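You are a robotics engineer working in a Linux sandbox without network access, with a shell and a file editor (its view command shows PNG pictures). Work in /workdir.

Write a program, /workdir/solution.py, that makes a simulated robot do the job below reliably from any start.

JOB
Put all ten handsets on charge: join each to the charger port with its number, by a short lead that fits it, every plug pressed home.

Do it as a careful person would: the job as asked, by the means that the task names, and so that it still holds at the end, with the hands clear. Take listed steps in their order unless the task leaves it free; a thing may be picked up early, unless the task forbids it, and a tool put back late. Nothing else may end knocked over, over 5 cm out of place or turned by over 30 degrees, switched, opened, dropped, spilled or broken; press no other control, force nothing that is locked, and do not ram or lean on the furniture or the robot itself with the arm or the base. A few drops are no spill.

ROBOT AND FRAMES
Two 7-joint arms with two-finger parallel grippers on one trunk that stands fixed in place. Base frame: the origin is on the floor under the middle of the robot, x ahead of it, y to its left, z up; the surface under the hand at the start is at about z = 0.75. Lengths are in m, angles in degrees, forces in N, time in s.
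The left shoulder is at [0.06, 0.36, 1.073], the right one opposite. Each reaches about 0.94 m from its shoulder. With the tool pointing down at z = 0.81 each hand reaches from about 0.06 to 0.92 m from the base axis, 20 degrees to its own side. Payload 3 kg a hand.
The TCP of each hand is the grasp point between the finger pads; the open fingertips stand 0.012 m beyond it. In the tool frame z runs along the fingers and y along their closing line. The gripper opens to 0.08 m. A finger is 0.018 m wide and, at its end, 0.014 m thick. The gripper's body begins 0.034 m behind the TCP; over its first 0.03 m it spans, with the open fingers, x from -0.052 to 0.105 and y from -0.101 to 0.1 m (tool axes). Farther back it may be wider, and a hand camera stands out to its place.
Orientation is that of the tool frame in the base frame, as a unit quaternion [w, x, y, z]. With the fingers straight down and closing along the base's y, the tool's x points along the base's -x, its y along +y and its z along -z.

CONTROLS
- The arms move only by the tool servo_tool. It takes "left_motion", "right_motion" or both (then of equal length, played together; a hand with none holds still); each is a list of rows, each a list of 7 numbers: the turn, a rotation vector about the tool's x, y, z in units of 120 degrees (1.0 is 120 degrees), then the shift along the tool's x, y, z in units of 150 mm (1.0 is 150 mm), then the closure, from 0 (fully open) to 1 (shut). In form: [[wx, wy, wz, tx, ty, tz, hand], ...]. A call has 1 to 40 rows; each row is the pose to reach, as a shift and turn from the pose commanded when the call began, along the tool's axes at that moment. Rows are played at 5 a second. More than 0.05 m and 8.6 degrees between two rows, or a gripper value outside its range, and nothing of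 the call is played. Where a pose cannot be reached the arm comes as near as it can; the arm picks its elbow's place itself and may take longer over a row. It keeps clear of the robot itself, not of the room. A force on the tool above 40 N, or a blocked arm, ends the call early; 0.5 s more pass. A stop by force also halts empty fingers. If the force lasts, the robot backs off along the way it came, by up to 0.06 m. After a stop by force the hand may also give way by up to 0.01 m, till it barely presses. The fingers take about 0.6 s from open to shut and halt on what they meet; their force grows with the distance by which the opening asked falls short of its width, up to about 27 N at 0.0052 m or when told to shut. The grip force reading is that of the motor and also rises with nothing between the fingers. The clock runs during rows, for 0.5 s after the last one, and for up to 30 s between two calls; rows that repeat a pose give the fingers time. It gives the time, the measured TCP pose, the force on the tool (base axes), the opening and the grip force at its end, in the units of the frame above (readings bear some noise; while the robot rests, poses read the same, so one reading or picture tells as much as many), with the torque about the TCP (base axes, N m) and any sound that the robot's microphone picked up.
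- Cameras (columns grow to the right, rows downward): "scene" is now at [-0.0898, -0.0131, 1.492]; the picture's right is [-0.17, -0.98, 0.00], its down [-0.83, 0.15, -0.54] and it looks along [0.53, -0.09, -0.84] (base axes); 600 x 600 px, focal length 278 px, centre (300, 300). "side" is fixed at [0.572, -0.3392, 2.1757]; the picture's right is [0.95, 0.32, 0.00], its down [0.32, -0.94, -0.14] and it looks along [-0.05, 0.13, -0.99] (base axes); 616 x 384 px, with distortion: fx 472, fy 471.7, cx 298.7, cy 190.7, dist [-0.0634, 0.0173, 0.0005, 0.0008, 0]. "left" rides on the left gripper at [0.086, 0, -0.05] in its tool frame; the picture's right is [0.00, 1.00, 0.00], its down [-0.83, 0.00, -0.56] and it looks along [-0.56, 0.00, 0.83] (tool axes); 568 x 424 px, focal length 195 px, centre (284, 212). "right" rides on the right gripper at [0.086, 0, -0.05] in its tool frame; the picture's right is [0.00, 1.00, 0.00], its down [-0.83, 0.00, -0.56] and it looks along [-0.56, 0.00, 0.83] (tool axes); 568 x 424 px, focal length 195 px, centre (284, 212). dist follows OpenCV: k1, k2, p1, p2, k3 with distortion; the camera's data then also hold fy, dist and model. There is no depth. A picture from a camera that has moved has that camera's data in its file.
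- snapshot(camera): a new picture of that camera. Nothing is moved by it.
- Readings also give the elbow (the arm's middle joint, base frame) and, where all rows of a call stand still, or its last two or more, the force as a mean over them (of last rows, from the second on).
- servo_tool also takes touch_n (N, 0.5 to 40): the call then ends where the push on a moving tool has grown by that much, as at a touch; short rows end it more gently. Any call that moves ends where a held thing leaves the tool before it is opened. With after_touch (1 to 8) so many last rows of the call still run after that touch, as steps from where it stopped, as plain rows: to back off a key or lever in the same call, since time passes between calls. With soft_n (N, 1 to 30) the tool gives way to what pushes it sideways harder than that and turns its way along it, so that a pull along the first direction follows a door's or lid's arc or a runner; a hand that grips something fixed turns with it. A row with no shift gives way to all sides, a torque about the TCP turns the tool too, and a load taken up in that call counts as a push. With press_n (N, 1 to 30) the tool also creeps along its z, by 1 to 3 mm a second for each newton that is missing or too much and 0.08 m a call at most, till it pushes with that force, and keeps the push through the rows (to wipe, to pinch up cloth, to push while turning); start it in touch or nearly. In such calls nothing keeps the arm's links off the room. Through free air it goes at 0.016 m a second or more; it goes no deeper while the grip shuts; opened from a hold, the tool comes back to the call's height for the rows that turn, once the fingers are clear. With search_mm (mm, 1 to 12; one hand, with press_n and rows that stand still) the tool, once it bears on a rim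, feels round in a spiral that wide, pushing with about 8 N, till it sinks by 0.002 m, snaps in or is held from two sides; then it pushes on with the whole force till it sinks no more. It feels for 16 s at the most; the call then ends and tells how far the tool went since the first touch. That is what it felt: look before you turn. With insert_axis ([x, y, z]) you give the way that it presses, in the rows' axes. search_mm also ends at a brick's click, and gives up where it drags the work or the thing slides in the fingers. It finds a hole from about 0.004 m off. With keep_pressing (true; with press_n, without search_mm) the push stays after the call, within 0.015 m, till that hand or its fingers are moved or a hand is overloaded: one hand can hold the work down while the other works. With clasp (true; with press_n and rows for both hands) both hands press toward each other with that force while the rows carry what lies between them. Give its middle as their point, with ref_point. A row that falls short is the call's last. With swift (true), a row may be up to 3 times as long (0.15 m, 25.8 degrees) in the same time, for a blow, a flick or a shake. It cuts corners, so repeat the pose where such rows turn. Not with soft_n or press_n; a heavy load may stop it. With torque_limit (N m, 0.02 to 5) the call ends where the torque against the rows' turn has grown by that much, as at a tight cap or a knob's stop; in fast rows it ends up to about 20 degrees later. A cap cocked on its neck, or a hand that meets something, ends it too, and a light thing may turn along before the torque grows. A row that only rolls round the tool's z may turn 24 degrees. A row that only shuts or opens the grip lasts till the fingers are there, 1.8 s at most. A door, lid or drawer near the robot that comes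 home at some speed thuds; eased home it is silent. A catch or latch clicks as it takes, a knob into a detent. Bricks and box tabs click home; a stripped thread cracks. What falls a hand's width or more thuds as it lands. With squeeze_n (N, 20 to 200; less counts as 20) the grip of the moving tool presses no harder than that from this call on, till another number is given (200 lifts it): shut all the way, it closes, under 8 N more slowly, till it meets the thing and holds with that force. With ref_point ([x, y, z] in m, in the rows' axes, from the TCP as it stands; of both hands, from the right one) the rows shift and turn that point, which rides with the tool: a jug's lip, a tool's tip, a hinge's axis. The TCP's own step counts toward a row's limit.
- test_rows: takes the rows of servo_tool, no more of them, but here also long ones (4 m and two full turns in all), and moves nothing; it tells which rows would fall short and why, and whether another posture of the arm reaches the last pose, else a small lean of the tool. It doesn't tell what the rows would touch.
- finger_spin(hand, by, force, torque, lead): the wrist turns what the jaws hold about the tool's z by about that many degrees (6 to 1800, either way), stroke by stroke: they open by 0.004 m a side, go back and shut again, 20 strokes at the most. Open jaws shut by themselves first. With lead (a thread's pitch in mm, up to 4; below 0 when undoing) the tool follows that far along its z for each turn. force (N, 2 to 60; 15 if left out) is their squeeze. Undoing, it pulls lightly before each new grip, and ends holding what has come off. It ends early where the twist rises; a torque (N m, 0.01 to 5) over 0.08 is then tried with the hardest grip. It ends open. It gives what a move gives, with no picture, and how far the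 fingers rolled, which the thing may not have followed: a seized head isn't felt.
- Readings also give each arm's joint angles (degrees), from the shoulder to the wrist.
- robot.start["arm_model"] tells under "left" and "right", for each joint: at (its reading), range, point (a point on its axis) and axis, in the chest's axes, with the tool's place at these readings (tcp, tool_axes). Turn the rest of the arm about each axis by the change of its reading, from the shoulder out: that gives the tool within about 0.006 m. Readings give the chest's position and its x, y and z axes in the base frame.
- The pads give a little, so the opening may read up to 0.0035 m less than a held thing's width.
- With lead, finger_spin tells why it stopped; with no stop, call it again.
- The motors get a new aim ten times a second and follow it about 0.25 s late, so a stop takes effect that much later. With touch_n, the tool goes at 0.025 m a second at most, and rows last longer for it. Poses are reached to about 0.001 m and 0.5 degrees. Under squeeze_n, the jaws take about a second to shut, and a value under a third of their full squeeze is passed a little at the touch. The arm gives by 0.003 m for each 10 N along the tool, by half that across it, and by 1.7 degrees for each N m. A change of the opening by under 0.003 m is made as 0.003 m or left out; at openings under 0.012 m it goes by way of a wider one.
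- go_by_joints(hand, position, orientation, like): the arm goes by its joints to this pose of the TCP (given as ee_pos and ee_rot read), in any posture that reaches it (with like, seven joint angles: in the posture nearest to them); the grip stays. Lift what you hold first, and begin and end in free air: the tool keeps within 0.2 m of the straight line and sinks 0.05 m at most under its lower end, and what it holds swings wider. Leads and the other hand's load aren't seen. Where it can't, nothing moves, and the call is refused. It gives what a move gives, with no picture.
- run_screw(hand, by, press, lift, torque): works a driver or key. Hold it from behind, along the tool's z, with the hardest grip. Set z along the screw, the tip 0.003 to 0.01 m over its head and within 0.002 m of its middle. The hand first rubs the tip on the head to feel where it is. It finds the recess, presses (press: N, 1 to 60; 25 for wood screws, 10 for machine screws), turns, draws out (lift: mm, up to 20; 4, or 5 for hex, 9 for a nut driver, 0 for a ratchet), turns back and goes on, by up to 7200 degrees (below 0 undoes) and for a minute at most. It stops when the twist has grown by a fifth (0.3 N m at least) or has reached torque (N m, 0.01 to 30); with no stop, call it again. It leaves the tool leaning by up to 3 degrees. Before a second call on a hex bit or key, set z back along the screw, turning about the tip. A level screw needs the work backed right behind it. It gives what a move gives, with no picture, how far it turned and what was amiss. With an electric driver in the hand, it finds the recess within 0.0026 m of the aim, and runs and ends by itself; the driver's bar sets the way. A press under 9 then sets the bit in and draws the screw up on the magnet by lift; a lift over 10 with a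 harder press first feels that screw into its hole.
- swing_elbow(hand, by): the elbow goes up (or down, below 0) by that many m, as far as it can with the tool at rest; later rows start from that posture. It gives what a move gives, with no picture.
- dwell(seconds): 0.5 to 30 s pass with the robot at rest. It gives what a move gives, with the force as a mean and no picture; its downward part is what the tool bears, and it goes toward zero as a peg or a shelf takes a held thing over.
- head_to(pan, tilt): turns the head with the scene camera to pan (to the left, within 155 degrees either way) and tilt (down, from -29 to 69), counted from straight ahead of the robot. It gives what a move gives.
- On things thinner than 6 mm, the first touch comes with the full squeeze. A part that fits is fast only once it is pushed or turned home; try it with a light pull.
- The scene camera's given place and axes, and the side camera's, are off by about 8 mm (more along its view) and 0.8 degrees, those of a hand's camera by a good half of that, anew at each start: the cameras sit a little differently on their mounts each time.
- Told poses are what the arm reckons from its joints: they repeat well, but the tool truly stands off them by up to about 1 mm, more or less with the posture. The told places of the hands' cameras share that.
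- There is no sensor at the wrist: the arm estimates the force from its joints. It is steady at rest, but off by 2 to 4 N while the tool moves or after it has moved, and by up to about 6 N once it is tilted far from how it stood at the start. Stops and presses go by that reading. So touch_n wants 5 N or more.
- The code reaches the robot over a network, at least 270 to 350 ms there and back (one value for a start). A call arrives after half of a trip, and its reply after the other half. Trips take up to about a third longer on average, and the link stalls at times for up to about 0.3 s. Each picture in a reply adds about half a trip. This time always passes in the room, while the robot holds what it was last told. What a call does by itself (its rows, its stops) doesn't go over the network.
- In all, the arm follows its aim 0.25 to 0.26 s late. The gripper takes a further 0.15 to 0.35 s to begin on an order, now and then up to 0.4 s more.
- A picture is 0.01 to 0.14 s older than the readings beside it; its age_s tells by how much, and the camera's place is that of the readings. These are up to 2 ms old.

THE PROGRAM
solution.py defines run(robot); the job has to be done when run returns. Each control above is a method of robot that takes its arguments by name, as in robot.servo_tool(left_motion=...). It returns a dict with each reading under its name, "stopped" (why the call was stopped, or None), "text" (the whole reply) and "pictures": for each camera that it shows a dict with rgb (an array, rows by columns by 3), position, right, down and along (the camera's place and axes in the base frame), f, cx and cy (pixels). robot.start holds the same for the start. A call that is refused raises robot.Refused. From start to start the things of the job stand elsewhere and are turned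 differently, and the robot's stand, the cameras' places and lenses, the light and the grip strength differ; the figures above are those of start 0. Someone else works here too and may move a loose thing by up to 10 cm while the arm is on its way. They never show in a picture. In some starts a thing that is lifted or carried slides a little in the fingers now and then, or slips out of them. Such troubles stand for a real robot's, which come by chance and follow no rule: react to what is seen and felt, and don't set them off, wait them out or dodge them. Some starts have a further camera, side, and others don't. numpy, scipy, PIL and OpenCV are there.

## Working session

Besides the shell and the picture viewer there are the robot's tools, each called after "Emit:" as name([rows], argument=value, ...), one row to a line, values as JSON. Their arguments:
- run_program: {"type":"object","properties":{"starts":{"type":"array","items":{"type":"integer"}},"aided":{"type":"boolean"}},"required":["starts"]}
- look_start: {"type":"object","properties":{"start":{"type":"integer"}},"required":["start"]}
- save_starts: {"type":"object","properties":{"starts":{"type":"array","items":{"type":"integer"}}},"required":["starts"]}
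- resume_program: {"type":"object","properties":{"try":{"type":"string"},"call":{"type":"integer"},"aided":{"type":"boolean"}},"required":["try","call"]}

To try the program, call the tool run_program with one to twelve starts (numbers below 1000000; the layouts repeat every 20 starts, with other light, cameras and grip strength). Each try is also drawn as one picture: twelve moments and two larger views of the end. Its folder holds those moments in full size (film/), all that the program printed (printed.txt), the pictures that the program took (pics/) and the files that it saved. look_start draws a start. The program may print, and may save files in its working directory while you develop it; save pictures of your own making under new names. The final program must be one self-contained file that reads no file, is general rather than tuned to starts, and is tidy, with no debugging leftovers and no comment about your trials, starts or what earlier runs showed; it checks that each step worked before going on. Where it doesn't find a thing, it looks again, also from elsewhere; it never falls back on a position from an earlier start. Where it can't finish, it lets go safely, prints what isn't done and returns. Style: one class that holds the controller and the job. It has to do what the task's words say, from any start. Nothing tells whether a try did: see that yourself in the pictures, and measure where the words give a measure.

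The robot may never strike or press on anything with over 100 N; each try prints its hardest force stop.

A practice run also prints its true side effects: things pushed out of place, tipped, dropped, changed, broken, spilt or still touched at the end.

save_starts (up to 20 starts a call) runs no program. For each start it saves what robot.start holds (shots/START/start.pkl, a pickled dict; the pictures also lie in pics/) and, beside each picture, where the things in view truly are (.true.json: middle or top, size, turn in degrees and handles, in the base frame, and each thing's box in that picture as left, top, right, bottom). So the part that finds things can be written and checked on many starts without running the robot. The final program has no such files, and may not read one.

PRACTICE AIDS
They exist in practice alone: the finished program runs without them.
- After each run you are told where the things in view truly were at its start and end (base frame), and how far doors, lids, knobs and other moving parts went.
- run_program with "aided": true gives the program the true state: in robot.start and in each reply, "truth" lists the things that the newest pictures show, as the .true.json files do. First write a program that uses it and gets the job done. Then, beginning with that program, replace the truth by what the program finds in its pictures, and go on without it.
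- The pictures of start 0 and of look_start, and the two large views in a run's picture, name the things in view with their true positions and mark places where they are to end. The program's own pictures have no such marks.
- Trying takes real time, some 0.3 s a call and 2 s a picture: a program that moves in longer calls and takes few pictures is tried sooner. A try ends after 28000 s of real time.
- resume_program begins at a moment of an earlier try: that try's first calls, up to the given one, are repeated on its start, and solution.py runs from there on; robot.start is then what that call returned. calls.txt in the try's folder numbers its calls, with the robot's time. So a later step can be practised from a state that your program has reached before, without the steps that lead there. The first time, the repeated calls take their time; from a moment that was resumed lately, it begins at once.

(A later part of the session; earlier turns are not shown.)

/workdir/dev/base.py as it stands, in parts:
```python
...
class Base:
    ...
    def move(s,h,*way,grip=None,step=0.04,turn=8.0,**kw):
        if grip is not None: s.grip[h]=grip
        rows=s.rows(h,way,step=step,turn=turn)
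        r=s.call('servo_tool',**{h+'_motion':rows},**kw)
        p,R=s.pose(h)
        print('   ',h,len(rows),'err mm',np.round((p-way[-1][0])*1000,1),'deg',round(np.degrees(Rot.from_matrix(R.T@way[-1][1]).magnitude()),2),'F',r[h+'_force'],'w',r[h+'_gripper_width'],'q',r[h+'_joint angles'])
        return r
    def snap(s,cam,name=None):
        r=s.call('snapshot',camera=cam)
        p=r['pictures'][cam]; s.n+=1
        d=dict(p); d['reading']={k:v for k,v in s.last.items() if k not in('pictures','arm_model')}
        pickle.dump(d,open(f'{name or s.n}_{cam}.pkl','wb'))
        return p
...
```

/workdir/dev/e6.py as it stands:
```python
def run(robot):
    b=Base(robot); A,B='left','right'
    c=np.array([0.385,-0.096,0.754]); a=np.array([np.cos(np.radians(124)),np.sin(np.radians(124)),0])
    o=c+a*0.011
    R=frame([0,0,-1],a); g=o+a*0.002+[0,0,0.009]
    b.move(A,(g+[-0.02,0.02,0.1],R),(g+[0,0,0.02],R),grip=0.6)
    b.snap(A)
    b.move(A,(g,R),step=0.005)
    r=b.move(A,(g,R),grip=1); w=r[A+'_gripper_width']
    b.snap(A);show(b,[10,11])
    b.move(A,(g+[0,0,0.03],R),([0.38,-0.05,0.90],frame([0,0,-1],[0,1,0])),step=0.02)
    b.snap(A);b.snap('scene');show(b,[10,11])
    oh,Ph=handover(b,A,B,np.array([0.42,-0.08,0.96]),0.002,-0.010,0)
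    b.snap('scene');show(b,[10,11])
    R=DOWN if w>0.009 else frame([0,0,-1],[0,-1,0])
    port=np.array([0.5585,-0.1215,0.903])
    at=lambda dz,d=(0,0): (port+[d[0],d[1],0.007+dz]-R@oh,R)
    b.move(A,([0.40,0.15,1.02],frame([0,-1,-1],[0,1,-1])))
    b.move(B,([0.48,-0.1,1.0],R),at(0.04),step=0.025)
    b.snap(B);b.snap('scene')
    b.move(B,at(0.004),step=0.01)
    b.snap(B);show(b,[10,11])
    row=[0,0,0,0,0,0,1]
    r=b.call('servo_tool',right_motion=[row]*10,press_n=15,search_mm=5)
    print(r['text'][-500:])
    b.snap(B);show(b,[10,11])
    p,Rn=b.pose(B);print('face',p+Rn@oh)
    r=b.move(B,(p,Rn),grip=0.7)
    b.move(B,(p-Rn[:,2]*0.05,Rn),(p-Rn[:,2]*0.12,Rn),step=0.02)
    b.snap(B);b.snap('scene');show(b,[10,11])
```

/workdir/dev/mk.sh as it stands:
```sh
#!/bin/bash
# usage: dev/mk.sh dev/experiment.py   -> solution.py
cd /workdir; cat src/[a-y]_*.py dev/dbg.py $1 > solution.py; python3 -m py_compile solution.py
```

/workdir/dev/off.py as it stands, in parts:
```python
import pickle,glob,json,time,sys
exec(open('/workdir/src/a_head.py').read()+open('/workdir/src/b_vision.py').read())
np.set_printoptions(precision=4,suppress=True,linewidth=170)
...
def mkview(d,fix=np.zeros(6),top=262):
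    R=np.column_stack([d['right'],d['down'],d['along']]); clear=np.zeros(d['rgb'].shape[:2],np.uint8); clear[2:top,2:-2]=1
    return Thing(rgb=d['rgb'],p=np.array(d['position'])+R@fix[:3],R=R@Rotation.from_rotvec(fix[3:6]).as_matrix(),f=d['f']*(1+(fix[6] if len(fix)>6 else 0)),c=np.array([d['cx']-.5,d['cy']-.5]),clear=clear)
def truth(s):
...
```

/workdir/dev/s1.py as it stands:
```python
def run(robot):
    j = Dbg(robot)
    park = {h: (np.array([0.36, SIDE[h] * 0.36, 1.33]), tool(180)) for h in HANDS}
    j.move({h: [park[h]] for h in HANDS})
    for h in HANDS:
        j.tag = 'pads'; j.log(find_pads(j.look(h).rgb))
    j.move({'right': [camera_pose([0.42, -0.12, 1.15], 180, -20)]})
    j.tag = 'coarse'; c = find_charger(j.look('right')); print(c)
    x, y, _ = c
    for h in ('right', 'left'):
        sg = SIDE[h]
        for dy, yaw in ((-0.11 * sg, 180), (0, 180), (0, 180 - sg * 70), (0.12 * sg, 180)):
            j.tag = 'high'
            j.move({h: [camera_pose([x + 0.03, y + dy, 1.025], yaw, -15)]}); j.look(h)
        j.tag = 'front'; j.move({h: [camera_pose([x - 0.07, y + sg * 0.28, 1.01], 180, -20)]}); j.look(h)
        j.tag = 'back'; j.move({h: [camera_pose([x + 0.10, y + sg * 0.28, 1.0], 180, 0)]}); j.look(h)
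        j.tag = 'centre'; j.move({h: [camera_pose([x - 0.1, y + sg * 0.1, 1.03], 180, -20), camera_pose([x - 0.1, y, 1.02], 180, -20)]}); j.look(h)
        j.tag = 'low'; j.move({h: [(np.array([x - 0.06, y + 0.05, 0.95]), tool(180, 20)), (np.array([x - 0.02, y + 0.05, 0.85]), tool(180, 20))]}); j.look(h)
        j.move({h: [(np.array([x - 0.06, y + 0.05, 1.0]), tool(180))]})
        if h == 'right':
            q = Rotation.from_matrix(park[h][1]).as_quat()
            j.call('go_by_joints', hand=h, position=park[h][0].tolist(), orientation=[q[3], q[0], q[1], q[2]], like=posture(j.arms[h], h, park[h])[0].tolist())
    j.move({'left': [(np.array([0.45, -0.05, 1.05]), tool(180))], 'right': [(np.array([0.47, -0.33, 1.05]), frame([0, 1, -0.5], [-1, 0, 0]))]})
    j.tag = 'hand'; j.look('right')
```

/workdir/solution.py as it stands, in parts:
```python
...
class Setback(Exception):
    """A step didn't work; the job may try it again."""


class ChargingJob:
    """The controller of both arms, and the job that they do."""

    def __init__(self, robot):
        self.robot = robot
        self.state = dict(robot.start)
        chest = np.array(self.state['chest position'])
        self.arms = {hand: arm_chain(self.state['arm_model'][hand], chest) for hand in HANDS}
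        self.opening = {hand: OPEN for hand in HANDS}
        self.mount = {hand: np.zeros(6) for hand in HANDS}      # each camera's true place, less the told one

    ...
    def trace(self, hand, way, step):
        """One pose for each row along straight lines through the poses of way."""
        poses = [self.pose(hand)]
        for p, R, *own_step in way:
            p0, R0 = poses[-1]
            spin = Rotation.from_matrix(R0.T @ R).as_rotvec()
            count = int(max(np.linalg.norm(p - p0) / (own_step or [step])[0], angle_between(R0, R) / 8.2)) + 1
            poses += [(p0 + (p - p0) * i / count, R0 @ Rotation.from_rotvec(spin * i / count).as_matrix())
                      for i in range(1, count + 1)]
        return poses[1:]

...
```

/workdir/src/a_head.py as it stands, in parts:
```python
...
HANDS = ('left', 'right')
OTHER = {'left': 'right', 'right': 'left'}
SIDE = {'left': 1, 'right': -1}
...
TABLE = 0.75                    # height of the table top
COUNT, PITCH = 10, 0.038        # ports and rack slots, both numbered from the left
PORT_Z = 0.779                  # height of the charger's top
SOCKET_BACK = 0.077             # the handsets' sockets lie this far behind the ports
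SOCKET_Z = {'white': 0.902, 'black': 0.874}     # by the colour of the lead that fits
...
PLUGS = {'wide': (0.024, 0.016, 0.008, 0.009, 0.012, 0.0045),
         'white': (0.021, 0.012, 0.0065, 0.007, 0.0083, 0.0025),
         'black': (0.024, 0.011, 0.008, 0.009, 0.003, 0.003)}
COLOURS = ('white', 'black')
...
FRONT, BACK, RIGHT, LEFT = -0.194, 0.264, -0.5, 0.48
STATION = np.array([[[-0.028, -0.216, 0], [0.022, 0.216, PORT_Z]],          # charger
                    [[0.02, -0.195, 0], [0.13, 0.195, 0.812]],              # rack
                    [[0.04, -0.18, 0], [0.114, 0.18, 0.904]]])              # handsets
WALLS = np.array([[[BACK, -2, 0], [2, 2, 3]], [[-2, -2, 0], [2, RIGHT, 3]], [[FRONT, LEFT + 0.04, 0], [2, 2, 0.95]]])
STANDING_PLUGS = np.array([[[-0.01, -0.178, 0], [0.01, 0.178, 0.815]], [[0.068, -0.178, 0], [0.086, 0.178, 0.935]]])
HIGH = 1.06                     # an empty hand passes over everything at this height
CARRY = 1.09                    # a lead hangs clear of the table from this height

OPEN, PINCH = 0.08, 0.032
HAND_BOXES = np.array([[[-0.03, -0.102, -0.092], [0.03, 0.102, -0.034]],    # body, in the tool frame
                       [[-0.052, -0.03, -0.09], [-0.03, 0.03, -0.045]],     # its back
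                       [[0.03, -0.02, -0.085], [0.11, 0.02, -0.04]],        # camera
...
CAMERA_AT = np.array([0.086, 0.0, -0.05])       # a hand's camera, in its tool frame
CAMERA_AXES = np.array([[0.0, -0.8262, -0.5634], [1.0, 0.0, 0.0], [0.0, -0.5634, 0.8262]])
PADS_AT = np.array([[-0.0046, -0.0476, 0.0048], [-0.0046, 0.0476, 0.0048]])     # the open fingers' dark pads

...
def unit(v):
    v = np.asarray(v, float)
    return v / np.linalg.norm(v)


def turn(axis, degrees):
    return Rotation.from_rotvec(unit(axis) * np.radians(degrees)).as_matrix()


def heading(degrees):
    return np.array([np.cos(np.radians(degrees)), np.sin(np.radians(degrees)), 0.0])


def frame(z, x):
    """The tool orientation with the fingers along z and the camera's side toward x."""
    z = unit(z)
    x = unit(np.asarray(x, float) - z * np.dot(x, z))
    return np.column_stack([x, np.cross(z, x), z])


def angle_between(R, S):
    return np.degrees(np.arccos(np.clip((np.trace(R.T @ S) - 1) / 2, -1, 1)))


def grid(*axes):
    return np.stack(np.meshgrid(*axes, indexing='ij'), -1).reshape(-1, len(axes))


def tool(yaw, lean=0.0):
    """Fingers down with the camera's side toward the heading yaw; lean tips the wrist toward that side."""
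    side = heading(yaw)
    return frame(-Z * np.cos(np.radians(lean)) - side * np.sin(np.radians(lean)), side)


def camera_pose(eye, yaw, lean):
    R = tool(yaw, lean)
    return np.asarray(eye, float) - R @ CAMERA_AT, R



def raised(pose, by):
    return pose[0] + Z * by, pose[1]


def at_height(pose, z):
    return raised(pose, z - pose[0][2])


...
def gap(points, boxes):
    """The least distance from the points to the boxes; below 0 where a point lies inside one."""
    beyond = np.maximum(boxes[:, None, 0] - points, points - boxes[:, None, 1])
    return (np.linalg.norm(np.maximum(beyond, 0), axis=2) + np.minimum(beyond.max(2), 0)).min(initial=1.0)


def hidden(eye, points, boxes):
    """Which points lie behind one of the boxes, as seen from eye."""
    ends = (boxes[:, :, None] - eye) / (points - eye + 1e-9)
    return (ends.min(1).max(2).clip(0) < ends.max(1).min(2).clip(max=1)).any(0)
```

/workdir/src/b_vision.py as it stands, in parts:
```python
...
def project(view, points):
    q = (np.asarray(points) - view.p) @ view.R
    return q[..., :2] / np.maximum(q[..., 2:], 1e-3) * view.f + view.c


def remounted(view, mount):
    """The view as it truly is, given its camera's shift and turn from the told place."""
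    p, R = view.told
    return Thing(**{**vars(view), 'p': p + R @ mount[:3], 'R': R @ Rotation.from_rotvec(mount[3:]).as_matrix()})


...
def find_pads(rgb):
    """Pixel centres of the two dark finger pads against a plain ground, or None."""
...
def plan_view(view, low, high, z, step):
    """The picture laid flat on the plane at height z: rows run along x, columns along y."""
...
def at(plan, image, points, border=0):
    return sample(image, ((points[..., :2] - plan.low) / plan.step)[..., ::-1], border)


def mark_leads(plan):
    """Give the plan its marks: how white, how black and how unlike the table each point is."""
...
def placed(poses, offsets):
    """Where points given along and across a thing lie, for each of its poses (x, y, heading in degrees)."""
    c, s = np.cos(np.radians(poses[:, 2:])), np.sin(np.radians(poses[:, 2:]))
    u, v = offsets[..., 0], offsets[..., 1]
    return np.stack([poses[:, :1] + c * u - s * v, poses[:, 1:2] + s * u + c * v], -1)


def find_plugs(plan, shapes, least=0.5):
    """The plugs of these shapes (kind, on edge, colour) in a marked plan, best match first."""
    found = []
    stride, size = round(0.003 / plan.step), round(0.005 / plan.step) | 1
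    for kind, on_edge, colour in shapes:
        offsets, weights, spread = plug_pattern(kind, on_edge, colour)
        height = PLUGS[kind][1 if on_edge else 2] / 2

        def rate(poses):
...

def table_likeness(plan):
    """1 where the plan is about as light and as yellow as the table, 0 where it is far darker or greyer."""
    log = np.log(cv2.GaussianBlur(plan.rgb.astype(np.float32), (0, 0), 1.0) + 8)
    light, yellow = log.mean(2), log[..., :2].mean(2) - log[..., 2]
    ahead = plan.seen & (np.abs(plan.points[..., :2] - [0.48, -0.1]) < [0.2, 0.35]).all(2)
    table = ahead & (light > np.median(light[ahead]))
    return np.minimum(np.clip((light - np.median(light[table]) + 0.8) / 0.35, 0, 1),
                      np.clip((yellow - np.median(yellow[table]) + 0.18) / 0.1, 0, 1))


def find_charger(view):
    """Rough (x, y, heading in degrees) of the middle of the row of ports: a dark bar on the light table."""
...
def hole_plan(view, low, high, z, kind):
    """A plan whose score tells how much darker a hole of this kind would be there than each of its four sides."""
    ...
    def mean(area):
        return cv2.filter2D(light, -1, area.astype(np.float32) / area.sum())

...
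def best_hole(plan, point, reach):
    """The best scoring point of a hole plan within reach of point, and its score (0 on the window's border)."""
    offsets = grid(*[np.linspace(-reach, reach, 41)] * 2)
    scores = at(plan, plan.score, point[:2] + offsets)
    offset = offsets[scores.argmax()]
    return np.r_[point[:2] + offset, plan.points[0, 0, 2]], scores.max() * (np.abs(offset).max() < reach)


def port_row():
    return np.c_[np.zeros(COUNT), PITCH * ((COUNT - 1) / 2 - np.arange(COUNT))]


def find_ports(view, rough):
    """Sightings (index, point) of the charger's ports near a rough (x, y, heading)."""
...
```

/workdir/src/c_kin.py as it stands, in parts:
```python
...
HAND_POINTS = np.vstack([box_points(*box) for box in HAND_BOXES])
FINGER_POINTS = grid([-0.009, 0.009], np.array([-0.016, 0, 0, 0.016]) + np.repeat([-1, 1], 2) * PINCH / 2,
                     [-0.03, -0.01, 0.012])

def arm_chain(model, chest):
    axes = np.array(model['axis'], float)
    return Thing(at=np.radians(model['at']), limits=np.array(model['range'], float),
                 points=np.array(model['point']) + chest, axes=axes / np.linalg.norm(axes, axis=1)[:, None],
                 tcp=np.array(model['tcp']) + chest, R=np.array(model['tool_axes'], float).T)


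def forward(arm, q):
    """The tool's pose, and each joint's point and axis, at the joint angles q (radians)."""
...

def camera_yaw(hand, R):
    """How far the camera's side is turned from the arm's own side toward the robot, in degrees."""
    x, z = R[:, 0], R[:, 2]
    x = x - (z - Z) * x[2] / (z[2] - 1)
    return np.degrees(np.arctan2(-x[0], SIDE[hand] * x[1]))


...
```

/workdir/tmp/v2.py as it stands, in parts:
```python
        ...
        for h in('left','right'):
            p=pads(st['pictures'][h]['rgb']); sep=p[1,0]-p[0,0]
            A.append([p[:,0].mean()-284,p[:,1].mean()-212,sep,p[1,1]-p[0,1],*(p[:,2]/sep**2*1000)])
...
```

```bash
cd /workdir && python3 - <<'EOF'
s=open('src/c_kin.py').read()
a=s.index('def camera_yaw')
s=s[:a]+'''def swing(arm, p):
    """How far the arm is swung toward the other one when its tool is at p, in degrees."""
    return np.degrees(np.arctan2(arm.side * (arm.points[0, 1] - p[1]), p[0] - arm.points[0, 0]))


def tilt_and_yaw(arm, pose):
    """The tool's tilt (a rotation vector) and its camera's heading, wound the way that the wrist must wind."""
    p, R = pose
    tilt = Rotation.align_vectors([R[:, 2]], [-Z])[0]
    x, y, _ = tilt.inv().apply(R[:, 0])
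    return np.r_[tilt.as_rotvec(), wound(np.degrees(np.arctan2(y, x)), arm.side * (135 - swing(arm, p)))]


def posture(arm, pose):
    """The elbow-up joint angles (degrees) and joint points for a tool pose, or None where there are none."""
    p, R = pose
    swung = swing(arm, p)
    q = np.radians([0.8 * swung, 0, 0.2 * swung, 130, 0, 55, arm.side * tilt_and_yaw(arm, pose)[3] - 180 + swung])
    for _ in range(25):
        tcp, axes_now, points, axes = forward(arm, q)
        miss = np.r_[p - tcp, 0.3 * cv2.Rodrigues(R @ axes_now.T)[0].ravel()]
        if np.linalg.norm(miss) < 5e-4:
            return wound(np.degrees(q), arm.limits.mean(1)), points
        J = np.vstack([np.cross(axes, tcp - points).T, 0.3 * axes.T])
        step = J.T @ np.linalg.solve(J @ J.T + 2e-4 * np.eye(6), miss)
        q = q + step * min(1, 0.4 / np.abs(step).max())
    return None


def route(arm, start, via, end, step=0.046):
    """Evenly spaced poses from start through the points via to end, turning the way that the wrist allows."""
    points = np.array([start[0], *via, end[0]])
    gone = np.r_[0, np.cumsum(np.linalg.norm(np.diff(points, axis=0), axis=1))]
    first, last = tilt_and_yaw(arm, start), tilt_and_yaw(arm, end)
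    degrees = np.linalg.norm(np.r_[np.degrees(last - first)[:3], last[3] - first[3]])
    way = []
    for share in np.linspace(0, 1, int(max(gone[-1] / step, degrees / 7.6)) + 2)[1:]:
        *tilt, yaw = first + (last - first) * share
        way.append((np.array([np.interp(share * gone[-1], gone, column) for column in points.T]),
                    Rotation.from_rotvec(tilt).as_matrix() @ tool(yaw)))
    return way
'''
s=s.replace('''def arm_chain(model, chest):''','''def arm_chain(model, chest, side):''').replace("return Thing(at=np.radians(model['at'])","return Thing(side=side, at=np.radians(model['at'])")
open('src/c_kin.py','w').write(s)
s=open('src/a_head.py').read()
s=s.replace('''def turn(axis, degrees):
    return Rotation.from_rotvec(unit(axis) * np.radians(degrees)).as_matrix()
''','''def wound(degrees, middle=0):
    """The same angle, within half a turn of middle."""
    return (degrees - middle + 180) % 360 - 180 + middle
''')
open('src/a_head.py','w').write(s)
EOF
cat > src/d_ctl.py <<'EOF'


class Setback(Exception):
    """A step didn't work; the job may try it again."""


class ChargingJob:
    """The controller of both arms, and the job that they do."""

    def __init__(self, robot):
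        self.robot = robot
        self.state = dict(robot.start)
        chest = np.array(self.state['chest position'])
        self.arms = {hand: arm_chain(self.state['arm_model'][hand], chest, SIDE[hand]) for hand in HANDS}
        self.opening = {hand: OPEN for hand in HANDS}
        self.held = {hand: None for hand in HANDS}
        self.mount = {hand: np.zeros(6) for hand in HANDS}      # each camera's true place, less the told one
        self.origin, self.yaw = np.zeros(3), 0.0                # of the station's frame
        self.slots = []
        self.loose = {}                                         # plugs by the zone that they were last seen in
        self.changed = set(ZONES)                               # zones that want a new look

    # ------------------------------------------------------------ controller

    def call(self, control, **arguments):
        reply = getattr(self.robot, control)(**arguments)
        self.state.update(reply)
        return reply

    def pose(self, hand):
        w, x, y, z = self.state[hand + '_ee_rot']
        return np.array(self.state[hand + '_ee_pos'], float), Rotation.from_quat([x, y, z, w]).as_matrix()

    def width(self, hand):
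        return self.state[hand + '_gripper_width']

    def row(self, hand, p, R):
        p0, R0 = self.pose(hand)
        spin = np.degrees(Rotation.from_matrix(R0.T @ R).as_rotvec()) / 120
        return [float(v) for v in (*spin, *(R0.T @ (p - p0) / 0.15), 1 - self.opening[hand] / OPEN)]

    def trace(self, hand, way):
        """One pose for each row along straight lines through the poses of way."""
        poses = [self.pose(hand)]
        for p, R, *slow in way:
            p0, R0 = poses[-1]
            spin = Rotation.from_matrix(R0.T @ R).as_rotvec()
            count = int(max(np.linalg.norm(p - p0) / min([0.047, *slow]), angle_between(R0, R) / 8.3)) + 1
            poses += [(p0 + (p - p0) * i / count, R0 @ Rotation.from_rotvec(spin * i / count).as_matrix())
                      for i in range(1, count + 1)]
        return poses[1:]

    def move(self, ways):
        """Move each hand through its poses (p, R), or (p, R, length of a row) for a slower stretch."""
        traces = {hand: self.trace(hand, way) for hand, way in ways.items()}
        length = max(map(len, traces.values()))
        traces = {hand: poses + poses[-1:] * (length - len(poses)) for hand, poses in traces.items()}
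        while length:
            count = min(length, 40)
            for hand, poses in traces.items():
                turned = [angle_between(self.pose(hand)[1], R) > 160 for _, R in poses[:count]]
                count = max(1, turned.index(True)) if any(turned) else count
            reply = self.call('servo_tool', **{hand + '_motion': [self.row(hand, *pose) for pose in poses[:count]]
                                               for hand, poses in traces.items()})
            if reply['stopped']:
                raise Setback(reply['stopped'])
            for hand, poses in traces.items():
                (p, R), (aim, aimed) = self.pose(hand), poses[count - 1]
                if np.linalg.norm(p - aim) > 0.02 or angle_between(R, aimed) > 6:
                    raise Setback(f'the {hand} hand fell short of its aim')
            traces, length = {hand: poses[count:] for hand, poses in traces.items()}, length - count

    def settle(self, hand, pose):
        """Take up what a long move left over."""
        if np.linalg.norm(self.pose(hand)[0] - pose[0]) > 0.0008:
            self.move({hand: [pose]})

    def grip(self, hand, opening):
        self.opening[hand] = opening
        self.move({hand: [self.pose(hand)]})
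        return self.width(hand)

    def way_to(self, hand, pose):
        """The way of an empty hand to a pose: up, over everything, and down."""
        start, end = (at_height(spot, max(spot[0][2], HIGH)) for spot in (self.pose(hand), pose))
        rise = [start] if self.pose(hand)[0][2] < HIGH - 0.01 else []
        return rise + route(self.arms[hand], start, [], end) + ([pose] if pose[0][2] < HIGH else [])

    def park(self, hand):
        pose = np.array([0.36, SIDE[hand] * 0.4, 1.4]), tool(SIDE[hand] * 130)
        if np.linalg.norm(self.pose(hand)[0] - pose[0]) > 0.03:
            self.move({hand: self.way_to(hand, pose)})
        usual = posture(self.arms[hand], pose)[0]
        if np.abs(usual - self.state[hand + '_joint angles']).max() > 45:
            x, y, z, w = Rotation.from_matrix(pose[1]).as_quat().tolist()
            self.call('go_by_joints', hand=hand, position=pose[0].tolist(), orientation=[w, x, y, z],
                      like=usual.tolist())

    def travel(self, hand, pose):
        self.park(OTHER[hand])
        self.move({hand: self.way_to(hand, pose)})

    def look(self, hand):
        picture = self.call('snapshot', camera=hand)['pictures'][hand]
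        told = np.array(picture['position']), np.column_stack([picture['right'], picture['down'], picture['along']])
        view = remounted(Thing(rgb=picture['rgb'], f=picture['f'], c=np.array([picture['cx'], picture['cy']]) - 0.5,
                               told=told, hand=hand, tool=self.pose(hand)), self.mount[hand])
        p, R = view.tool
        fingertips = project(view, p + R @ [0.011, 0, 0.013])[1]
        view.clear = np.zeros(view.rgb.shape[:2], np.uint8)
        view.clear[2:int(fingertips) - 2, 2:-2] = 1
        return view

    # ------------------------------------------------------------ the station

    def place(self, u, v, z):
        """A point of the station's frame, in the base frame."""
        return self.origin + heading(self.yaw) * u + heading(self.yaw + 90) * v + Z * z

    def local(self, points):
        return (points - self.origin) @ np.column_stack([heading(self.yaw), heading(self.yaw + 90), Z])

    def sight_pads(self):
        """Where each camera sees its own finger pads, held up before the wall."""
        sightings = {}
        for x, z, lean in ((0.36, 1.33, 0), (0.4, 1.4, 20), (0.33, 1.25, -15)):
            hands = [hand for hand in HANDS if hand not in sightings]
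            if hands:
                self.move({hand: self.way_to(hand, (np.array([x, SIDE[hand] * 0.36, z]), tool(SIDE[hand] * 180, lean)))
                           for hand in hands})
            for hand in hands:
                view = self.look(hand)
                pixels = find_pads(view.rgb)
                if pixels is not None:
                    sightings[hand] = view, pixels
        return list(sightings.values())

    def calibrate(self, pads, ports):
        """Fit the cameras' mounts and the station's frame to the sightings of pads and ports."""
        def misses(x):
            mounts = dict(zip(HANDS, x[3:].reshape(2, 6)))
            row = np.c_[placed(x[None, :3], port_row())[0], np.full(COUNT, PORT_Z)]
            parts = [mount / MOUNT_SPREAD for mount in mounts.values()]
            parts += [(project(remounted(view, mounts[view.hand]), view.tool[0] + PADS_AT @ view.tool[1].T) - pixels) / 0.4
                      for view, pixels in pads]
            parts += [(project(remounted(view, mounts[view.hand]), row[indices]) - pixels) / 0.5
                      for view, indices, pixels in ports]
            return np.concatenate([part.ravel() for part in parts])

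        x = np.r_[self.origin[:2], self.yaw, self.mount['left'], self.mount['right']]
        x = least_squares(misses, x, loss='soft_l1', x_scale=np.r_[0.01, 0.01, 1, MOUNT_SPREAD, MOUNT_SPREAD]).x
        self.origin, self.yaw, self.mount = np.r_[x[:2], 0], x[2], dict(zip(HANDS, x[3:].reshape(2, 6)))

    def locate_charger(self):
        for hand, eye in (('right', (0.42, -0.12, 1.15)), ('left', (0.4, -0.05, 1.18)), ('right', (0.46, -0.22, 1.2))):
            self.travel(hand, camera_pose(eye, 180, -20))
            rough = find_charger(self.look(hand))
            if rough is not None:
                self.origin, self.yaw = np.r_[rough[:2], 0], rough[2]
                return
        raise Setback('the charger was not found')

    def survey(self):
        """Find the station, its ports and the handsets' sockets, and true up the cameras on the way."""
        pads = self.sight_pads()
        self.calibrate(pads, [])
        self.locate_charger()
        views, ports = [], []
        for hand in ('right', 'left'):
            side = SIDE[hand]
            for v, yaw in ((-0.11, 180), (0, 180), (0, 110), (0.12, 180)):
                self.park(OTHER[hand])
                pose = camera_pose(self.place(0.03, side * v, 1.025), side * yaw, -15)
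                self.move({hand: [pose] if views and views[-1].hand == hand else self.way_to(hand, pose)})
                view = self.look(hand)
                near = [(i, p) for i, p in find_ports(view, np.r_[self.origin[:2], self.yaw]) if abs(p - view.p)[1] < 0.16]
                if len(near) > 3:
                    ports.append((view, [i for i, _ in near], project(view, [p for _, p in near])))
                views.append(view)
        if len({i for _, indices, _ in ports for i in indices}) < COUNT:
            raise Setback('not all ports were found')
        self.calibrate(pads, ports)
        views = [remounted(view, self.mount[view.hand]) for view in views]
        self.slots = [self.find_slot(views, index, v) for index, (_, v) in enumerate(port_row())]

    def find_slot(self, views, index, v):
        """A port, the socket of the handset with its number, and the colour of the lead that fits that socket."""
        about, options = self.place(SOCKET_BACK, v, 0), []
        for colour in COLOURS:
            holes = [best_hole(hole_plan(view, about - 0.02, about + 0.02, SOCKET_Z[colour], colour), about, 0.005)
                     for view in views if abs(view.p - about)[1] < 0.11]
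            holes = [(point, score) for point, score in holes if score > 0.2]
            if holes:
                options.append((sum(score for _, score in holes), colour, np.median([p for p, _ in holes], 0)))
        if not options:
            raise Setback(f'the socket of handset {index + 1} was not found')
        _, colour, socket = max(options, key=lambda option: option[0])
        return Thing(number=index + 1, v=v, port=self.place(0, v, PORT_Z), socket=socket, colour=colour, ends_in=0)
EOF
cat > src/e_job.py <<'EOF'

    # ------------------------------------------------------------ finding and taking plugs

    def plugs_in(self, view, low, high, shapes):
        """The plugs that a view shows on the bench between two corners (u, v)."""
        corners = np.array([self.place(u, v, 0) for u in (low[0], high[0]) for v in (low[1], high[1])])
        plan = plan_view(view, corners.min(0), corners.max(0), TABLE + 0.004, 0.001)
        points = self.local(plan.points.reshape(-1, 3))
        bench = (points[:, 0] > FRONT) & (points[:, 0] < BACK) & (points[:, 1] > RIGHT) & (points[:, 1] < LEFT)
        bench &= ~hidden(self.local(view.p), points, np.vstack([STATION, STANDING_PLUGS]))
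        plan.seen &= bench.reshape(plan.seen.shape)
        if plan.seen.mean() < 0.05:
            return []
        mark_leads(plan)
        return [plug for plug in find_plugs(plan, shapes) if plug.score > (0.66 if plug.on_edge else 0.6)]

    def scan(self, zone):
        hand, (u, v, z), lean, low, high = ZONES[zone]
        self.opening[hand] = PINCH
        self.travel(hand, camera_pose(self.place(u, v, z), 180, lean))
        self.loose[zone] = self.plugs_in(self.look(hand), low, high, shapes_of(COLOURS))
        self.changed.discard(zone)
        return self.loose[zone]

    def disturb(self, point):
        """Note that leads near this point may have been moved."""
        spot = self.local(point)[:2]
        self.changed |= {zone for zone, (*_, low, high) in ZONES.items()
                         if (spot > np.array(low) - 0.06).all() and (spot < np.array(high) + 0.06).all()}

    def look_closely(self, hand, plug, pose):
        """Bring the hand over pose and find the plug anew from there."""
        self.opening[hand] = PINCH
        self.travel(hand, raised(pose, 0.075))
        spot = self.local(plug.middle)[:2]
        plugs = self.plugs_in(self.look(hand), spot - 0.09, spot + 0.09, shapes_of([plug.colour]))
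        plugs = [p for p in plugs if np.linalg.norm(p.middle - plug.middle) < 0.015]
        if not plugs:
            raise Setback('the plug is not where it was seen')
        return plugs[0]

    def strain(self, hand, pose):
        """0 for a pose that the arm takes with ease, more near a joint's end, infinite out of reach."""
        found = posture(self.arms[hand], pose)
        if found is None or gap(self.local(found[1][3:6]), WALLS) < 0.075:
            return np.inf
        q, limits = found[0], self.arms[hand].limits
        spare = np.minimum(q - limits[:, 0], limits[:, 1] - q) - [0, 0, 0, 5, 0, 0, 0]
        spare = min(spare.min(), q[3] - 22)
        return np.inf if spare < 3 else max(0, 12 - spare) / 10

    def trouble(self, hand, pose, top):
        """How awkward it is to bring a hand straight down to pose from the height top; infinite where it can't."""
        p, R = pose
        body, fingers = (self.local(p + points @ R.T) for points in (HAND_POINTS, FINGER_POINTS))
        fixed = np.vstack([STATION, WALLS])
        if body[:, 2].min() < TABLE + 0.01 or gap(body, fixed) < 0.008 or gap(fingers, fixed) < 0.004:
            return np.inf
        loops = np.reshape([[[-0.012, slot.v - 0.012, 0], [0.09, slot.v + 0.012, 0.98]]
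                            for slot in self.slots if slot.ends_in], (-1, 2, 3))
        room = gap(body, loops)
        if room < 0:
            return np.inf
        return max(0, 0.04 - room) / 0.02 + max(self.strain(hand, at_height(pose, z)) for z in (p[2], 0.87, top))

    def plan_pick(self, hand, plug, top):
        """The cost and pose of the grip that a plug can be passed on from: the front of its body, camera ahead."""
        options = []
        for skew in (0, -12, 12, -24, 24):
            point = plug.face + heading(plug.yaw + skew) * GRIP_AHEAD
            pose = pinch_pose(point, plug.yaw + skew, 0)
            options.append((abs(skew) / 12 + clutter(plug.plan, pose, 0.011) + self.trouble(hand, pose, top), pose))
        return min(options, key=lambda option: option[0])

    def plan_pinch(self, hands, plug, top, near=None):
        """The cheapest of all grips on a plug or its cable: (cost, hand, pose, yaw of the camera from the tip)."""
        spots = [(0 if plug.kind == 'wide' else 3, plug.middle, plug.yaw, 0.011)]
        spots += [(3 + 0.05 * i, np.r_[plug.cable[i, :2], 0], plug.cable[i, 2] + 180, 0.005)
                  for i in range(3, len(plug.cable) - 2, 3)]
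        options = []
        for cost, point, yaw, half in spots:
            for side, skew, lean in grid([0, 180], [0, -20, 20, -40, 40], [0, -15, 15, -28]):
                pose = pinch_pose(point, yaw + side + skew, lean)
                change = 0 if near is None else angle_between(near[1], pose[1]) / 30
                options.append((cost + (skew / 25) ** 2 + abs(lean) / 25 + change, pose, half, side))
        best = np.inf, None, None, 0
        for cost, pose, half, side in sorted(options, key=lambda option: option[0]):
            if cost >= best[0]:
                break
            cost += clutter(plug.plan, pose, half)
            for hand in hands if cost < best[0] else ():
                total = cost + self.trouble(hand, pose, top) + (SIDE[hand] * self.local(pose[0])[1] < 0) * 0.3
                best = min(best, (total, hand, pose, side), key=lambda option: option[0])
        return best

    def pinch(self, hand, pose):
        """Lower the hand to a grip on the bench, and shut it."""
        self.move({hand: [at_height(pose, self.pose(hand)[0][2]), (*raised(pose, 0.012), 0.025)]})
        self.move({hand: [(*raised(pose, 0.003), 0.005), (*pose, 0.002)]})
        if self.grip(hand, 0) < 0.0012:
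            raise Setback('the fingers shut on nothing')

    def pick(self, hand, plug, top):
        """Take a plug by the front of its body, ready to be passed on."""
        kind = plug.kind
        plug = self.look_closely(hand, plug, self.plan_pick(hand, plug, top)[1])
        cost, pose = self.plan_pick(hand, plug, top)
        if cost == np.inf:
            raise Setback('the plug cannot be reached as it lies')
        self.pinch(hand, pose)
        _, width, thick, *_ = PLUGS[kind]
        by_edges = self.width(hand) > (width + thick) / 2 - 0.0006
        p, R = self.pose(hand)
        face = np.array([R[:, 0] @ (plug.face - p), 0, p[2] - TABLE - (thick if by_edges else width) / 2])
        self.held[hand] = Thing(kind=kind, face=face, along=X, by_edges=by_edges, width=self.width(hand))
        if abs(self.width(hand) + 0.0006 - (width if by_edges else thick)) > 0.0015:
            raise Setback('the fingers hold something else')

    def check_hold(self, hand):
        if abs(self.width(hand) - self.held[hand].width) > 0.0015:
            raise Setback('the plug has slipped')

    # ------------------------------------------------------------ carrying leads

    def way_to_front(self, hand, pose):
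        """The way of a hand that lifts a lead and brings it round the station to a pose in front of it."""
        p, R = self.pose(hand)
        u, v, _ = self.local(p)
        start, via = at_height((p, R), CARRY), []
        if u > -0.06:
            aside = np.sign(v) * max(abs(v), 0.29)
            start = self.place(u, aside, CARRY), R
            via = [self.place(-0.1, aside, CARRY)]
        return [(*raised((p, R), 0.03), 0.015), (*start, 0.035)] + route(self.arms[hand], start, via, pose, 0.035)

    def fetch(self, plug):
        """Bring a lead to the front of the station and lay it down along the charger, the held end foremost."""
        _, hand, pose, _ = self.plan_pinch(HANDS, plug, CARRY)
        plug = self.look_closely(hand, plug, self.viewpoint(plug, pose))
        cost, _, pose, side = self.plan_pinch([hand], plug, CARRY, pose)
        if cost == np.inf:
            raise Setback('the lead cannot be reached as it lies')
        lean = np.degrees(np.arcsin(-pose[1][2, 0]))
        ends = [pinch_pose(self.place(-0.14, v, 0), self.yaw + yaw + side, lean)
                for v in (0.02, 0.08, -0.04) for yaw in (265, 245, 290, 225)]
        starts = [(self.place(-0.11, self.local(p)[1] + 0.17, CARRY - 0.03), R) for p, R in ends]
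        costs = [self.trouble(hand, end, 0.9) + self.strain(hand, start) for start, end in zip(starts, ends)]
        start, end = starts[np.argmin(costs)], ends[np.argmin(costs)]
        self.pinch(hand, pose)
        self.move({hand: self.way_to_front(hand, start)})
        self.move({hand: [(*raised(end, 0.015), 0.03), (*raised(end, 0.001), 0.005)]})
        self.grip(hand, PINCH)

    def viewpoint(self, plug, pose):
        return pose

    def take_lead(self, colour):
        """End with the wide plug of a lead of this colour in the right hand."""
        for _ in range(8):
            zone, plug = self.choose_plug(colour)
            self.disturb(plug.middle)
            if plug.kind == 'wide' and not plug.on_edge and self.plan_pick('right', plug, CARRY)[0] < 3:
                return self.pick('right', plug, CARRY)
            self.fetch(plug)
            self.changed.add('front')
        raise Setback('no lead could be laid ready')

    def choose_plug(self, colour):
        """The foremost plug of this colour that a hand can get at, from a fresh look."""
        for _ in range(2 * len(ZONES)):
            seen = [(self.local(plug.middle)[0] + 0.5 * (plug.kind != 'wide' or plug.on_edge) - 0.1 * (zone == 'front'),
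                     zone, plug) for zone, plugs in self.loose.items() for plug in plugs if plug.colour == colour]
            seen += [(ZONES[zone][3][0] - 0.1, zone, None) for zone in self.changed if zone == 'front' or zone not in self.loose]
            for _, zone, plug in sorted(seen, key=lambda entry: entry[0]):
                if zone in self.changed:
                    self.scan(zone)
                    break
                if self.plan_pinch(HANDS, plug, CARRY)[0] < np.inf:
                    return zone, plug
            else:
                self.loose, self.changed = {}, set(ZONES)
        raise Setback(f'no loose {colour} lead was found')

    # ------------------------------------------------------------ plugging in

    def hand_over(self, giver, point, camera, lean, way):
        """Pass the plug to the other hand, whose fingers then lie along it. That hand comes in from its back,
        so that the cable leaves it on the camera's side."""
        taker, held = OTHER[giver], self.held[giver]
        along, up = unit([0, SIDE[giver], -1]), unit([0, SIDE[giver], 1])
        R = frame(-up, along)
        self.move({giver: way(giver, (point - R @ held.face, R))})
        self.check_hold(giver)
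        camera, aside = (-up, 0.02) if camera is None else (camera, 0.045)
        S = frame(along * np.cos(np.radians(lean)) - camera * np.sin(np.radians(lean)), camera)
        behind = PLUGS[held.kind][0] / 2
        p, R = self.pose(giver)
        take = p + R @ held.face - along * behind - S[:, 2] * 0.012
        self.opening[taker] = PINCH
        waiting = take - along * 0.1 - camera * aside, S
        self.move({taker: route(self.arms[taker], self.pose(taker), [waiting[0] - along * 0.08], waiting)})
        self.move({taker: [(take - along * 0.012 - camera * aside, S, 0.025), (take - along * 0.012, S, 0.012)]})
        self.move({taker: [(take, S, 0.005)]})
        self.check_hold(giver)
        width = self.grip(taker, 0)
        _, edges, flats, *_ = PLUGS[held.kind]
        if min(abs(width + 0.0006 - edges), abs(width + 0.0006 - flats)) > 0.0012:
            raise Setback('the plug was not taken over')
        (p, R), (q, S) = self.pose(giver), self.pose(taker)
        self.held[taker] = Thing(kind=held.kind, face=S.T @ (p + R @ held.face - q) * [1, 0, 1],
                                 along=unit(S.T @ R[:, 0] * [1, 0, 1]), width=width,
                                 by_edges=width > (edges + flats) / 2 - 0.0006)
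        self.held[giver] = None
        self.grip(giver, PINCH)
        self.move({giver: [(p + along * 0.015 + up * 0.01, R, 0.015), (p + along * 0.03 + up * 0.14, R)]})
        self.check_hold(taker)
        self.park(giver)

    def upright(self, hand, face, yaw):
        """The pose that holds the plug tip down, with its face at this point and the camera toward yaw."""
        held = self.held[hand]
        R = tool(self.yaw + yaw, np.degrees(np.arctan2(held.along[0], held.along[2])))
        return face - R @ held.face, R

    def press_home(self, hand, hole, yaw):
        """Feel the held plug into the hole under it and press it till it snaps."""
        tip = PLUGS[self.held[hand].kind][3]
        for _ in range(3):
            self.check_hold(hand)
            self.move({hand: [(*self.upright(hand, hole + Z * (tip + 0.004), yaw), 0.006)]})
            rows = [self.row(hand, *self.pose(hand))] * 10
            reply = self.call('servo_tool', **{hand + '_motion': rows}, press_n=15, search_mm=5,
                              insert_axis=(-self.pose(hand)[1][2]).tolist())
            if 'snap' in reply['text']:
                return
        raise Setback('the plug did not go home')

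    def plug_in_wide(self, slot):
        self.take_lead(slot.colour)
        point = np.array([min(0.4, self.place(-0.09, 0, 0)[0]), 0, CARRY - 0.03])
        self.hand_over('right', point, -X, 20, self.way_to_front)
        start = self.upright('left', self.place(-0.09, slot.v + 0.16, 1.02), 180)
        self.move({'left': route(self.arms['left'], self.pose('left'), [], start, 0.03)})
        self.move({'left': [(*self.upright('left', self.place(-0.04, slot.v + 0.01, 0.82), 180), 0.025),
                            (*self.upright('left', slot.port + Z * 0.02, 180), 0.015)]})
        self.press_home('left', slot.port, 180)
        slot.ends_in, self.held['left'] = 1, None
        self.grip('left', 0.024)
        p, R = self.pose('left')
        self.move({'left': [(p - R[:, 2] * 0.04, R, 0.015), (p - R[:, 2] * 0.2, R, 0.03)]})

    def find_free_end(self, slot):
        for u, v in ((-0.12, 0.1), (-0.12, -0.03), (-0.1, 0.2)):
            self.travel('left', camera_pose(self.place(u, slot.v + v, 1.03), 180, -20))
            plugs = self.plugs_in(self.look('left'), (FRONT, slot.v - 0.25), (0.05, slot.v + 0.3),
                                  shapes_of([slot.colour], wide=False))
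            known = [plug for plugs in self.loose.values() for plug in plugs]
            plugs = [p for p in plugs if all(np.linalg.norm(p.middle - k.middle) > 0.006 for k in known)]
            if plugs:
                return plugs[0]
        raise Setback('the free end was not found')

    def plug_in_small(self, slot):
        self.pick('left', self.find_free_end(slot), 0.9)
        crosswise = slot.colour == 'white' and self.held['left'].by_edges

        def way(hand, pose):
            start = raised(self.pose(hand), 0.04)
            return [(*start, 0.015)] + route(self.arms[hand], start, [], pose, 0.03)

        self.hand_over('left', self.place(-0.12, slot.v + 0.1, 0.88), X if crosswise else None, 0, way)
        over = self.upright('right', self.place(-0.03, slot.v + 0.04, 0.93), 240)
        end = self.upright('right', np.r_[slot.socket[:2], 0.93], 180)
        arm = self.arms['right']
        self.move({'right': route(arm, self.pose('right'), [], over, 0.03) + route(arm, over, [], end, 0.03)})
        self.press_home('right', slot.socket, 180)
        slot.ends_in, self.held['right'] = 2, None
        self.grip('right', 0.022)
        p, R = self.pose('right')
        back = p - R[:, 0] * 0.035 + Z * 0.005
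        self.move({'right': [(back, R, 0.012), (back - R[:, 0] * 0.02 + Z * 0.12, R, 0.025)]})
EOF
python3 - <<'EOF'
s=open('/workdir/src/a_head.py').read()
s=s.replace('''HIGH = 1.06 ''','''# Zones of the bench: the hand that looks, its camera's place and lean, and two corners.
ZONES = {'front': ('right', (-0.1, 0.03, 1.02), -20, (FRONT, -0.2), (-0.02, 0.3)),
         'left front': ('left', (-0.07, 0.28, 1.01), -20, (FRONT, 0.1), (0.11, LEFT)),
         'right front': ('right', (-0.07, -0.28, 1.01), -20, (FRONT, RIGHT), (0.11, -0.1)),
         'left back': ('left', (0.1, 0.28, 1.0), 0, (0.04, 0.05), (BACK, LEFT)),
         'right back': ('right', (0.1, -0.28, 1.0), 0, (0.04, RIGHT), (BACK, -0.05))}
HIGH = 1.06 ''')
s=s.replace('''OPEN, PINCH = 0.08, 0.032
''','''OPEN, PINCH = 0.08, 0.032
GRIP_AHEAD = 0.002              # a plug is picked up with the pads' middle this far ahead of its body
''')
s=s.replace('''PADS_AT = np''','''MOUNT_SPREAD = np.array([0.005, 0.005, 0.008, 0.008, 0.008, 0.008])     # how far it may be off, in m and radians
PADS_AT = np''')
s=s.replace('''CAMERA_AXES = np.array([[0.0, -0.8262, -0.5634], [1.0, 0.0, 0.0], [0.0, -0.5634, 0.8262]])
''','')
s=s.replace('''def raised(''','''def pinch_pose(point, yaw, lean):
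    """The pose with the fingertips just over the table on both sides of a point."""
    R = tool(yaw, lean)
    p = np.r_[point[:2], 0] - R[:, 2] * 0.008
    return at_height((p, R), TABLE + 0.001 - 0.012 * R[2, 2] + 0.009 * abs(R[2, 0]))


def raised(''')
open('/workdir/src/a_head.py','w').write(s)
s=open('/workdir/src/b_vision.py').read()
s=s.replace('''def find_plugs(''','''def shapes_of(colours, wide=True):
    return [(kind, on_edge, colour) for colour in colours for kind in [colour] + ['wide'] * wide
            for on_edge in (False, True)]


def find_plugs(''')
s=s.replace('''def table_likeness''','''def clutter(plan, pose, half):
    """How much else lies under and between the fingers at a grip on something of this half width."""
    p, R = pose
    across = np.arange(half + 0.002, PINCH / 2 + 0.015, 0.001)
    points = p + grid(np.linspace(-0.01, 0.01, 9), np.r_[-across, across], [0.008]) @ R.T
    return 40 * np.clip(at(plan, np.ascontiguousarray(plan.marks[..., 2]), points) - 0.3, 0, 1).mean()


def table_likeness''')
open('/workdir/src/b_vision.py','w').write(s)
EOF
cat > dev/dbg.py <<'EOF'


import pickle, time, functools, traceback
def brief(a):
    if isinstance(a, Thing):
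        if hasattr(a, 'score'): return '<%s %s%s %.2f (%.4f,%.4f) %d c%d>' % (a.colour[0], a.kind, ' edge' * a.on_edge, a.score, *a.face[:2], a.yaw, len(a.cable))
        if hasattr(a, 'number'): return '<slot %d>' % a.number
        if hasattr(a, 'along'): return '<held %s face %s w %.4f>' % (a.kind, np.round(a.face, 4), a.width)
        return '<>'
    if isinstance(a, (list, tuple)): return '[' + ' '.join(map(brief, a)) + ']'
    if isinstance(a, np.ndarray):
        if a.shape == (3, 3): return 'R(yaw %d z %s)' % (np.degrees(np.arctan2(a[1, 0], a[0, 0])), np.round(a[:, 2], 2))
        return str(np.round(a, 4))
    if isinstance(a, float): return '%.3f' % a
    return '' if callable(a) else str(a)
class Dbg(ChargingJob):
    TRACED = 'survey scan look_closely pick fetch take_lead choose_plug hand_over press_home plug_in_wide find_free_end plug_in_small recover relay unplug set_down inspect'.split()
    def __init__(s, robot):
        s.logf = open('log.txt', 'w'); s.n = 0; s.t0 = time.time(); s.stack = []; s.truth = []
        super().__init__(robot)
        for name in s.TRACED:
            if hasattr(s, name): setattr(s, name, s.traced(name, getattr(s, name)))
    def traced(s, name, f):
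        def g(*a, **k):
            if name in ('plug_in_wide', 'plug_in_small'): s.save()
            s.log('>' * (len(s.stack) + 1), name, brief(a)); s.stack.append(name)
            try: r = f(*a, **k)
            except Setback as e:
                if not hasattr(e, 'seen'): e.seen = 1; s.log('!!! SETBACK in', name, e)
                raise
            finally: s.stack.pop()
            if r is not None or name in ('pick', 'hand_over'): s.log('<' * (len(s.stack) + 1), name, brief(r), brief(list(s.held.values())))
            return r
        return g
    def save(s):
        light = lambda p: Thing(**{**vars(p), 'plan': None})
        d = {k: getattr(s, k) for k in ('opening', 'held', 'mount', 'origin', 'yaw', 'slots')}
        d['loose'] = {z: [light(p) for p in P] for z, P in s.loose.items()}; d['arms'] = s.arms
        pickle.dump(d, open('s%04d.pkl' % s.n, 'wb'))
    def log(s, *a):
        with np.printoptions(precision=4, suppress=True, linewidth=200):
            print(*a, file=s.logf, flush=True)
    def call(s, control, **kw):
        r = super().call(control, **kw); s.n += 1
        hs = [h for h in HANDS if h + '_motion' in kw or kw.get('hand') == h]
        txt = r.get('text', '')
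        extra = [l for l in txt.split('\n') if 'heard' in l or 'first touch' in l or 'search' in l]
        s.log('#%d t=%.1f r=%d %s' % (s.n, s.state['t'], time.time() - s.t0, control[:5]),
              *['%s=%s' % (k[:5], len(v) if 'motion' in k else v) for k, v in kw.items() if k not in ('position', 'orientation', 'like', 'insert_axis')],
              *['| p=%s w=%.4f F=%s q=%s' % (s.state[h + '_ee_pos'], s.width(h), s.state[h + '_force'], np.round(s.state[h + '_joint angles']).astype(int).tolist()) for h in hs],
              'STOP ' + r['stopped'] if r.get('stopped') else '', *extra)
        if r.get('truth'): s.truth = r['truth']
        return r
    def look(s, hand):
        v = super().look(hand)
        pickle.dump(dict(vars(v), rgb=None, clear=int(v.clear[:, 100].sum()), tag=s.stack[-1] if s.stack else '', mount=s.mount[hand], origin=s.origin, yaw=s.yaw, truth=s.truth), open('v%04d.pkl' % s.n, 'wb'))
        return v
EOF
cat > dev/j1.py <<'EOF'

def run(robot):
    j = Dbg(robot)
    try:
        j.survey()
        j.log(j.origin, j.yaw, j.mount, [(s.colour, j.local(s.socket)) for s in j.slots])
        for n in (9,):
            j.plug_in_wide(j.slots[n - 1]); j.call('snapshot', camera='scene')
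            j.plug_in_small(j.slots[n - 1]); j.call('snapshot', camera='scene')
    except Exception:
        traceback.print_exc(limit=-3)
        for c in ('left', 'right', 'scene'): j.call('snapshot', camera=c)
EOF
dev/mk.sh dev/j1.py && echo ok
```

```text
ok
```

Emit:
run_program(starts=[0], aided=true)

```text
start 0: the program ran to its end; ended at 34 s after 19 calls; force stops 0; side effects: none; picture: runs/011_start0/film.png
truly, at the start (base frame, m): short white lead middle [0.637, 0.218, 0.752]; wide white plug middle [0.585, 0.145, 0.754], turned -2.0 degrees; narrow white plug middle [0.627, 0.15, 0.753], turned 107.0 degrees; short black lead middle [0.364, -0.5, 0.752]; wide black plug middle [0.348, -0.411, 0.754], turned 87.0 degrees; round-pin black plug middle [0.39, -0.414, 0.754], turned -109.0 degrees; short white lead middle [0.52, 0.238, 0.752]; wide white plug middle [0.5, 0.15, 0.754], turned -89.0 degrees; narrow white plug middle [0.542, 0.151, 0.753], turned 93.0 degrees; short white lead middle [0.38, 0.23, 0.756]; wide white plug middle [0.338, 0.153, 0.754], turned -105.0 degrees; narrow white plug middle [0.378, 0.142, 0.753], turned -79.0 degrees; short black lead middle [0.67, -0.495, 0.752]; wide black plug middle [0.67, -0.404, 0.754], turned 77.0 degrees; round-pin black plug middle [0.711, -0.414, 0.754], turned -118.0 degrees; short white lead middle [0.57, -0.426, 0.752]
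truly, at the end (base frame, m): short white lead middle [0.637, 0.218, 0.752]; wide white plug middle [0.585, 0.145, 0.754], turned -2.0 degrees; narrow white plug middle [0.627, 0.15, 0.753], turned 107.0 degrees; short black lead middle [0.364, -0.5, 0.752]; wide black plug middle [0.348, -0.411, 0.754], turned 87.0 degrees; round-pin black plug middle [0.39, -0.414, 0.754], turned -109.0 degrees; short white lead middle [0.52, 0.238, 0.752]; wide white plug middle [0.5, 0.15, 0.754], turned -89.0 degrees; narrow white plug middle [0.542, 0.151, 0.753], turned 93.0 degrees; short white lead middle [0.38, 0.23, 0.756]; wide white plug middle [0.338, 0.153, 0.754], turned -105.0 degrees; narrow white plug middle [0.378, 0.142, 0.753], turned -79.0 degrees; short black lead middle [0.67, -0.495, 0.752]; wide black plug middle [0.67, -0.404, 0.754], turned 77.0 degrees; round-pin black plug middle [0.711, -0.414, 0.754], turned -118.0 degrees; short white lead middle [0.57, -0.426, 0.752]
Traceback (most recent call last):
  File "solution.py", line 956, in g
    try: r = f(*a, **k)
             ~^^^^^^^^^
  File "solution.py", line 624, in survey
    self.move({hand: [pose] if views and views[-1].hand == hand else self.way_to(hand, pose)})
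    ~~~~~~~~~^^^^^^^^^^^^^^^^^^^^^^^^^^^^^^^^^^^^^^^^^^^^^^^^^^^^^^^^^^^^^^^^^^^^^^^^^^^^^^^^^
  File "solution.py", line 520, in move
    raise Setback(f'the {hand} hand fell short of its aim')
<run_path>.Setback: the left hand fell short of its aim
```

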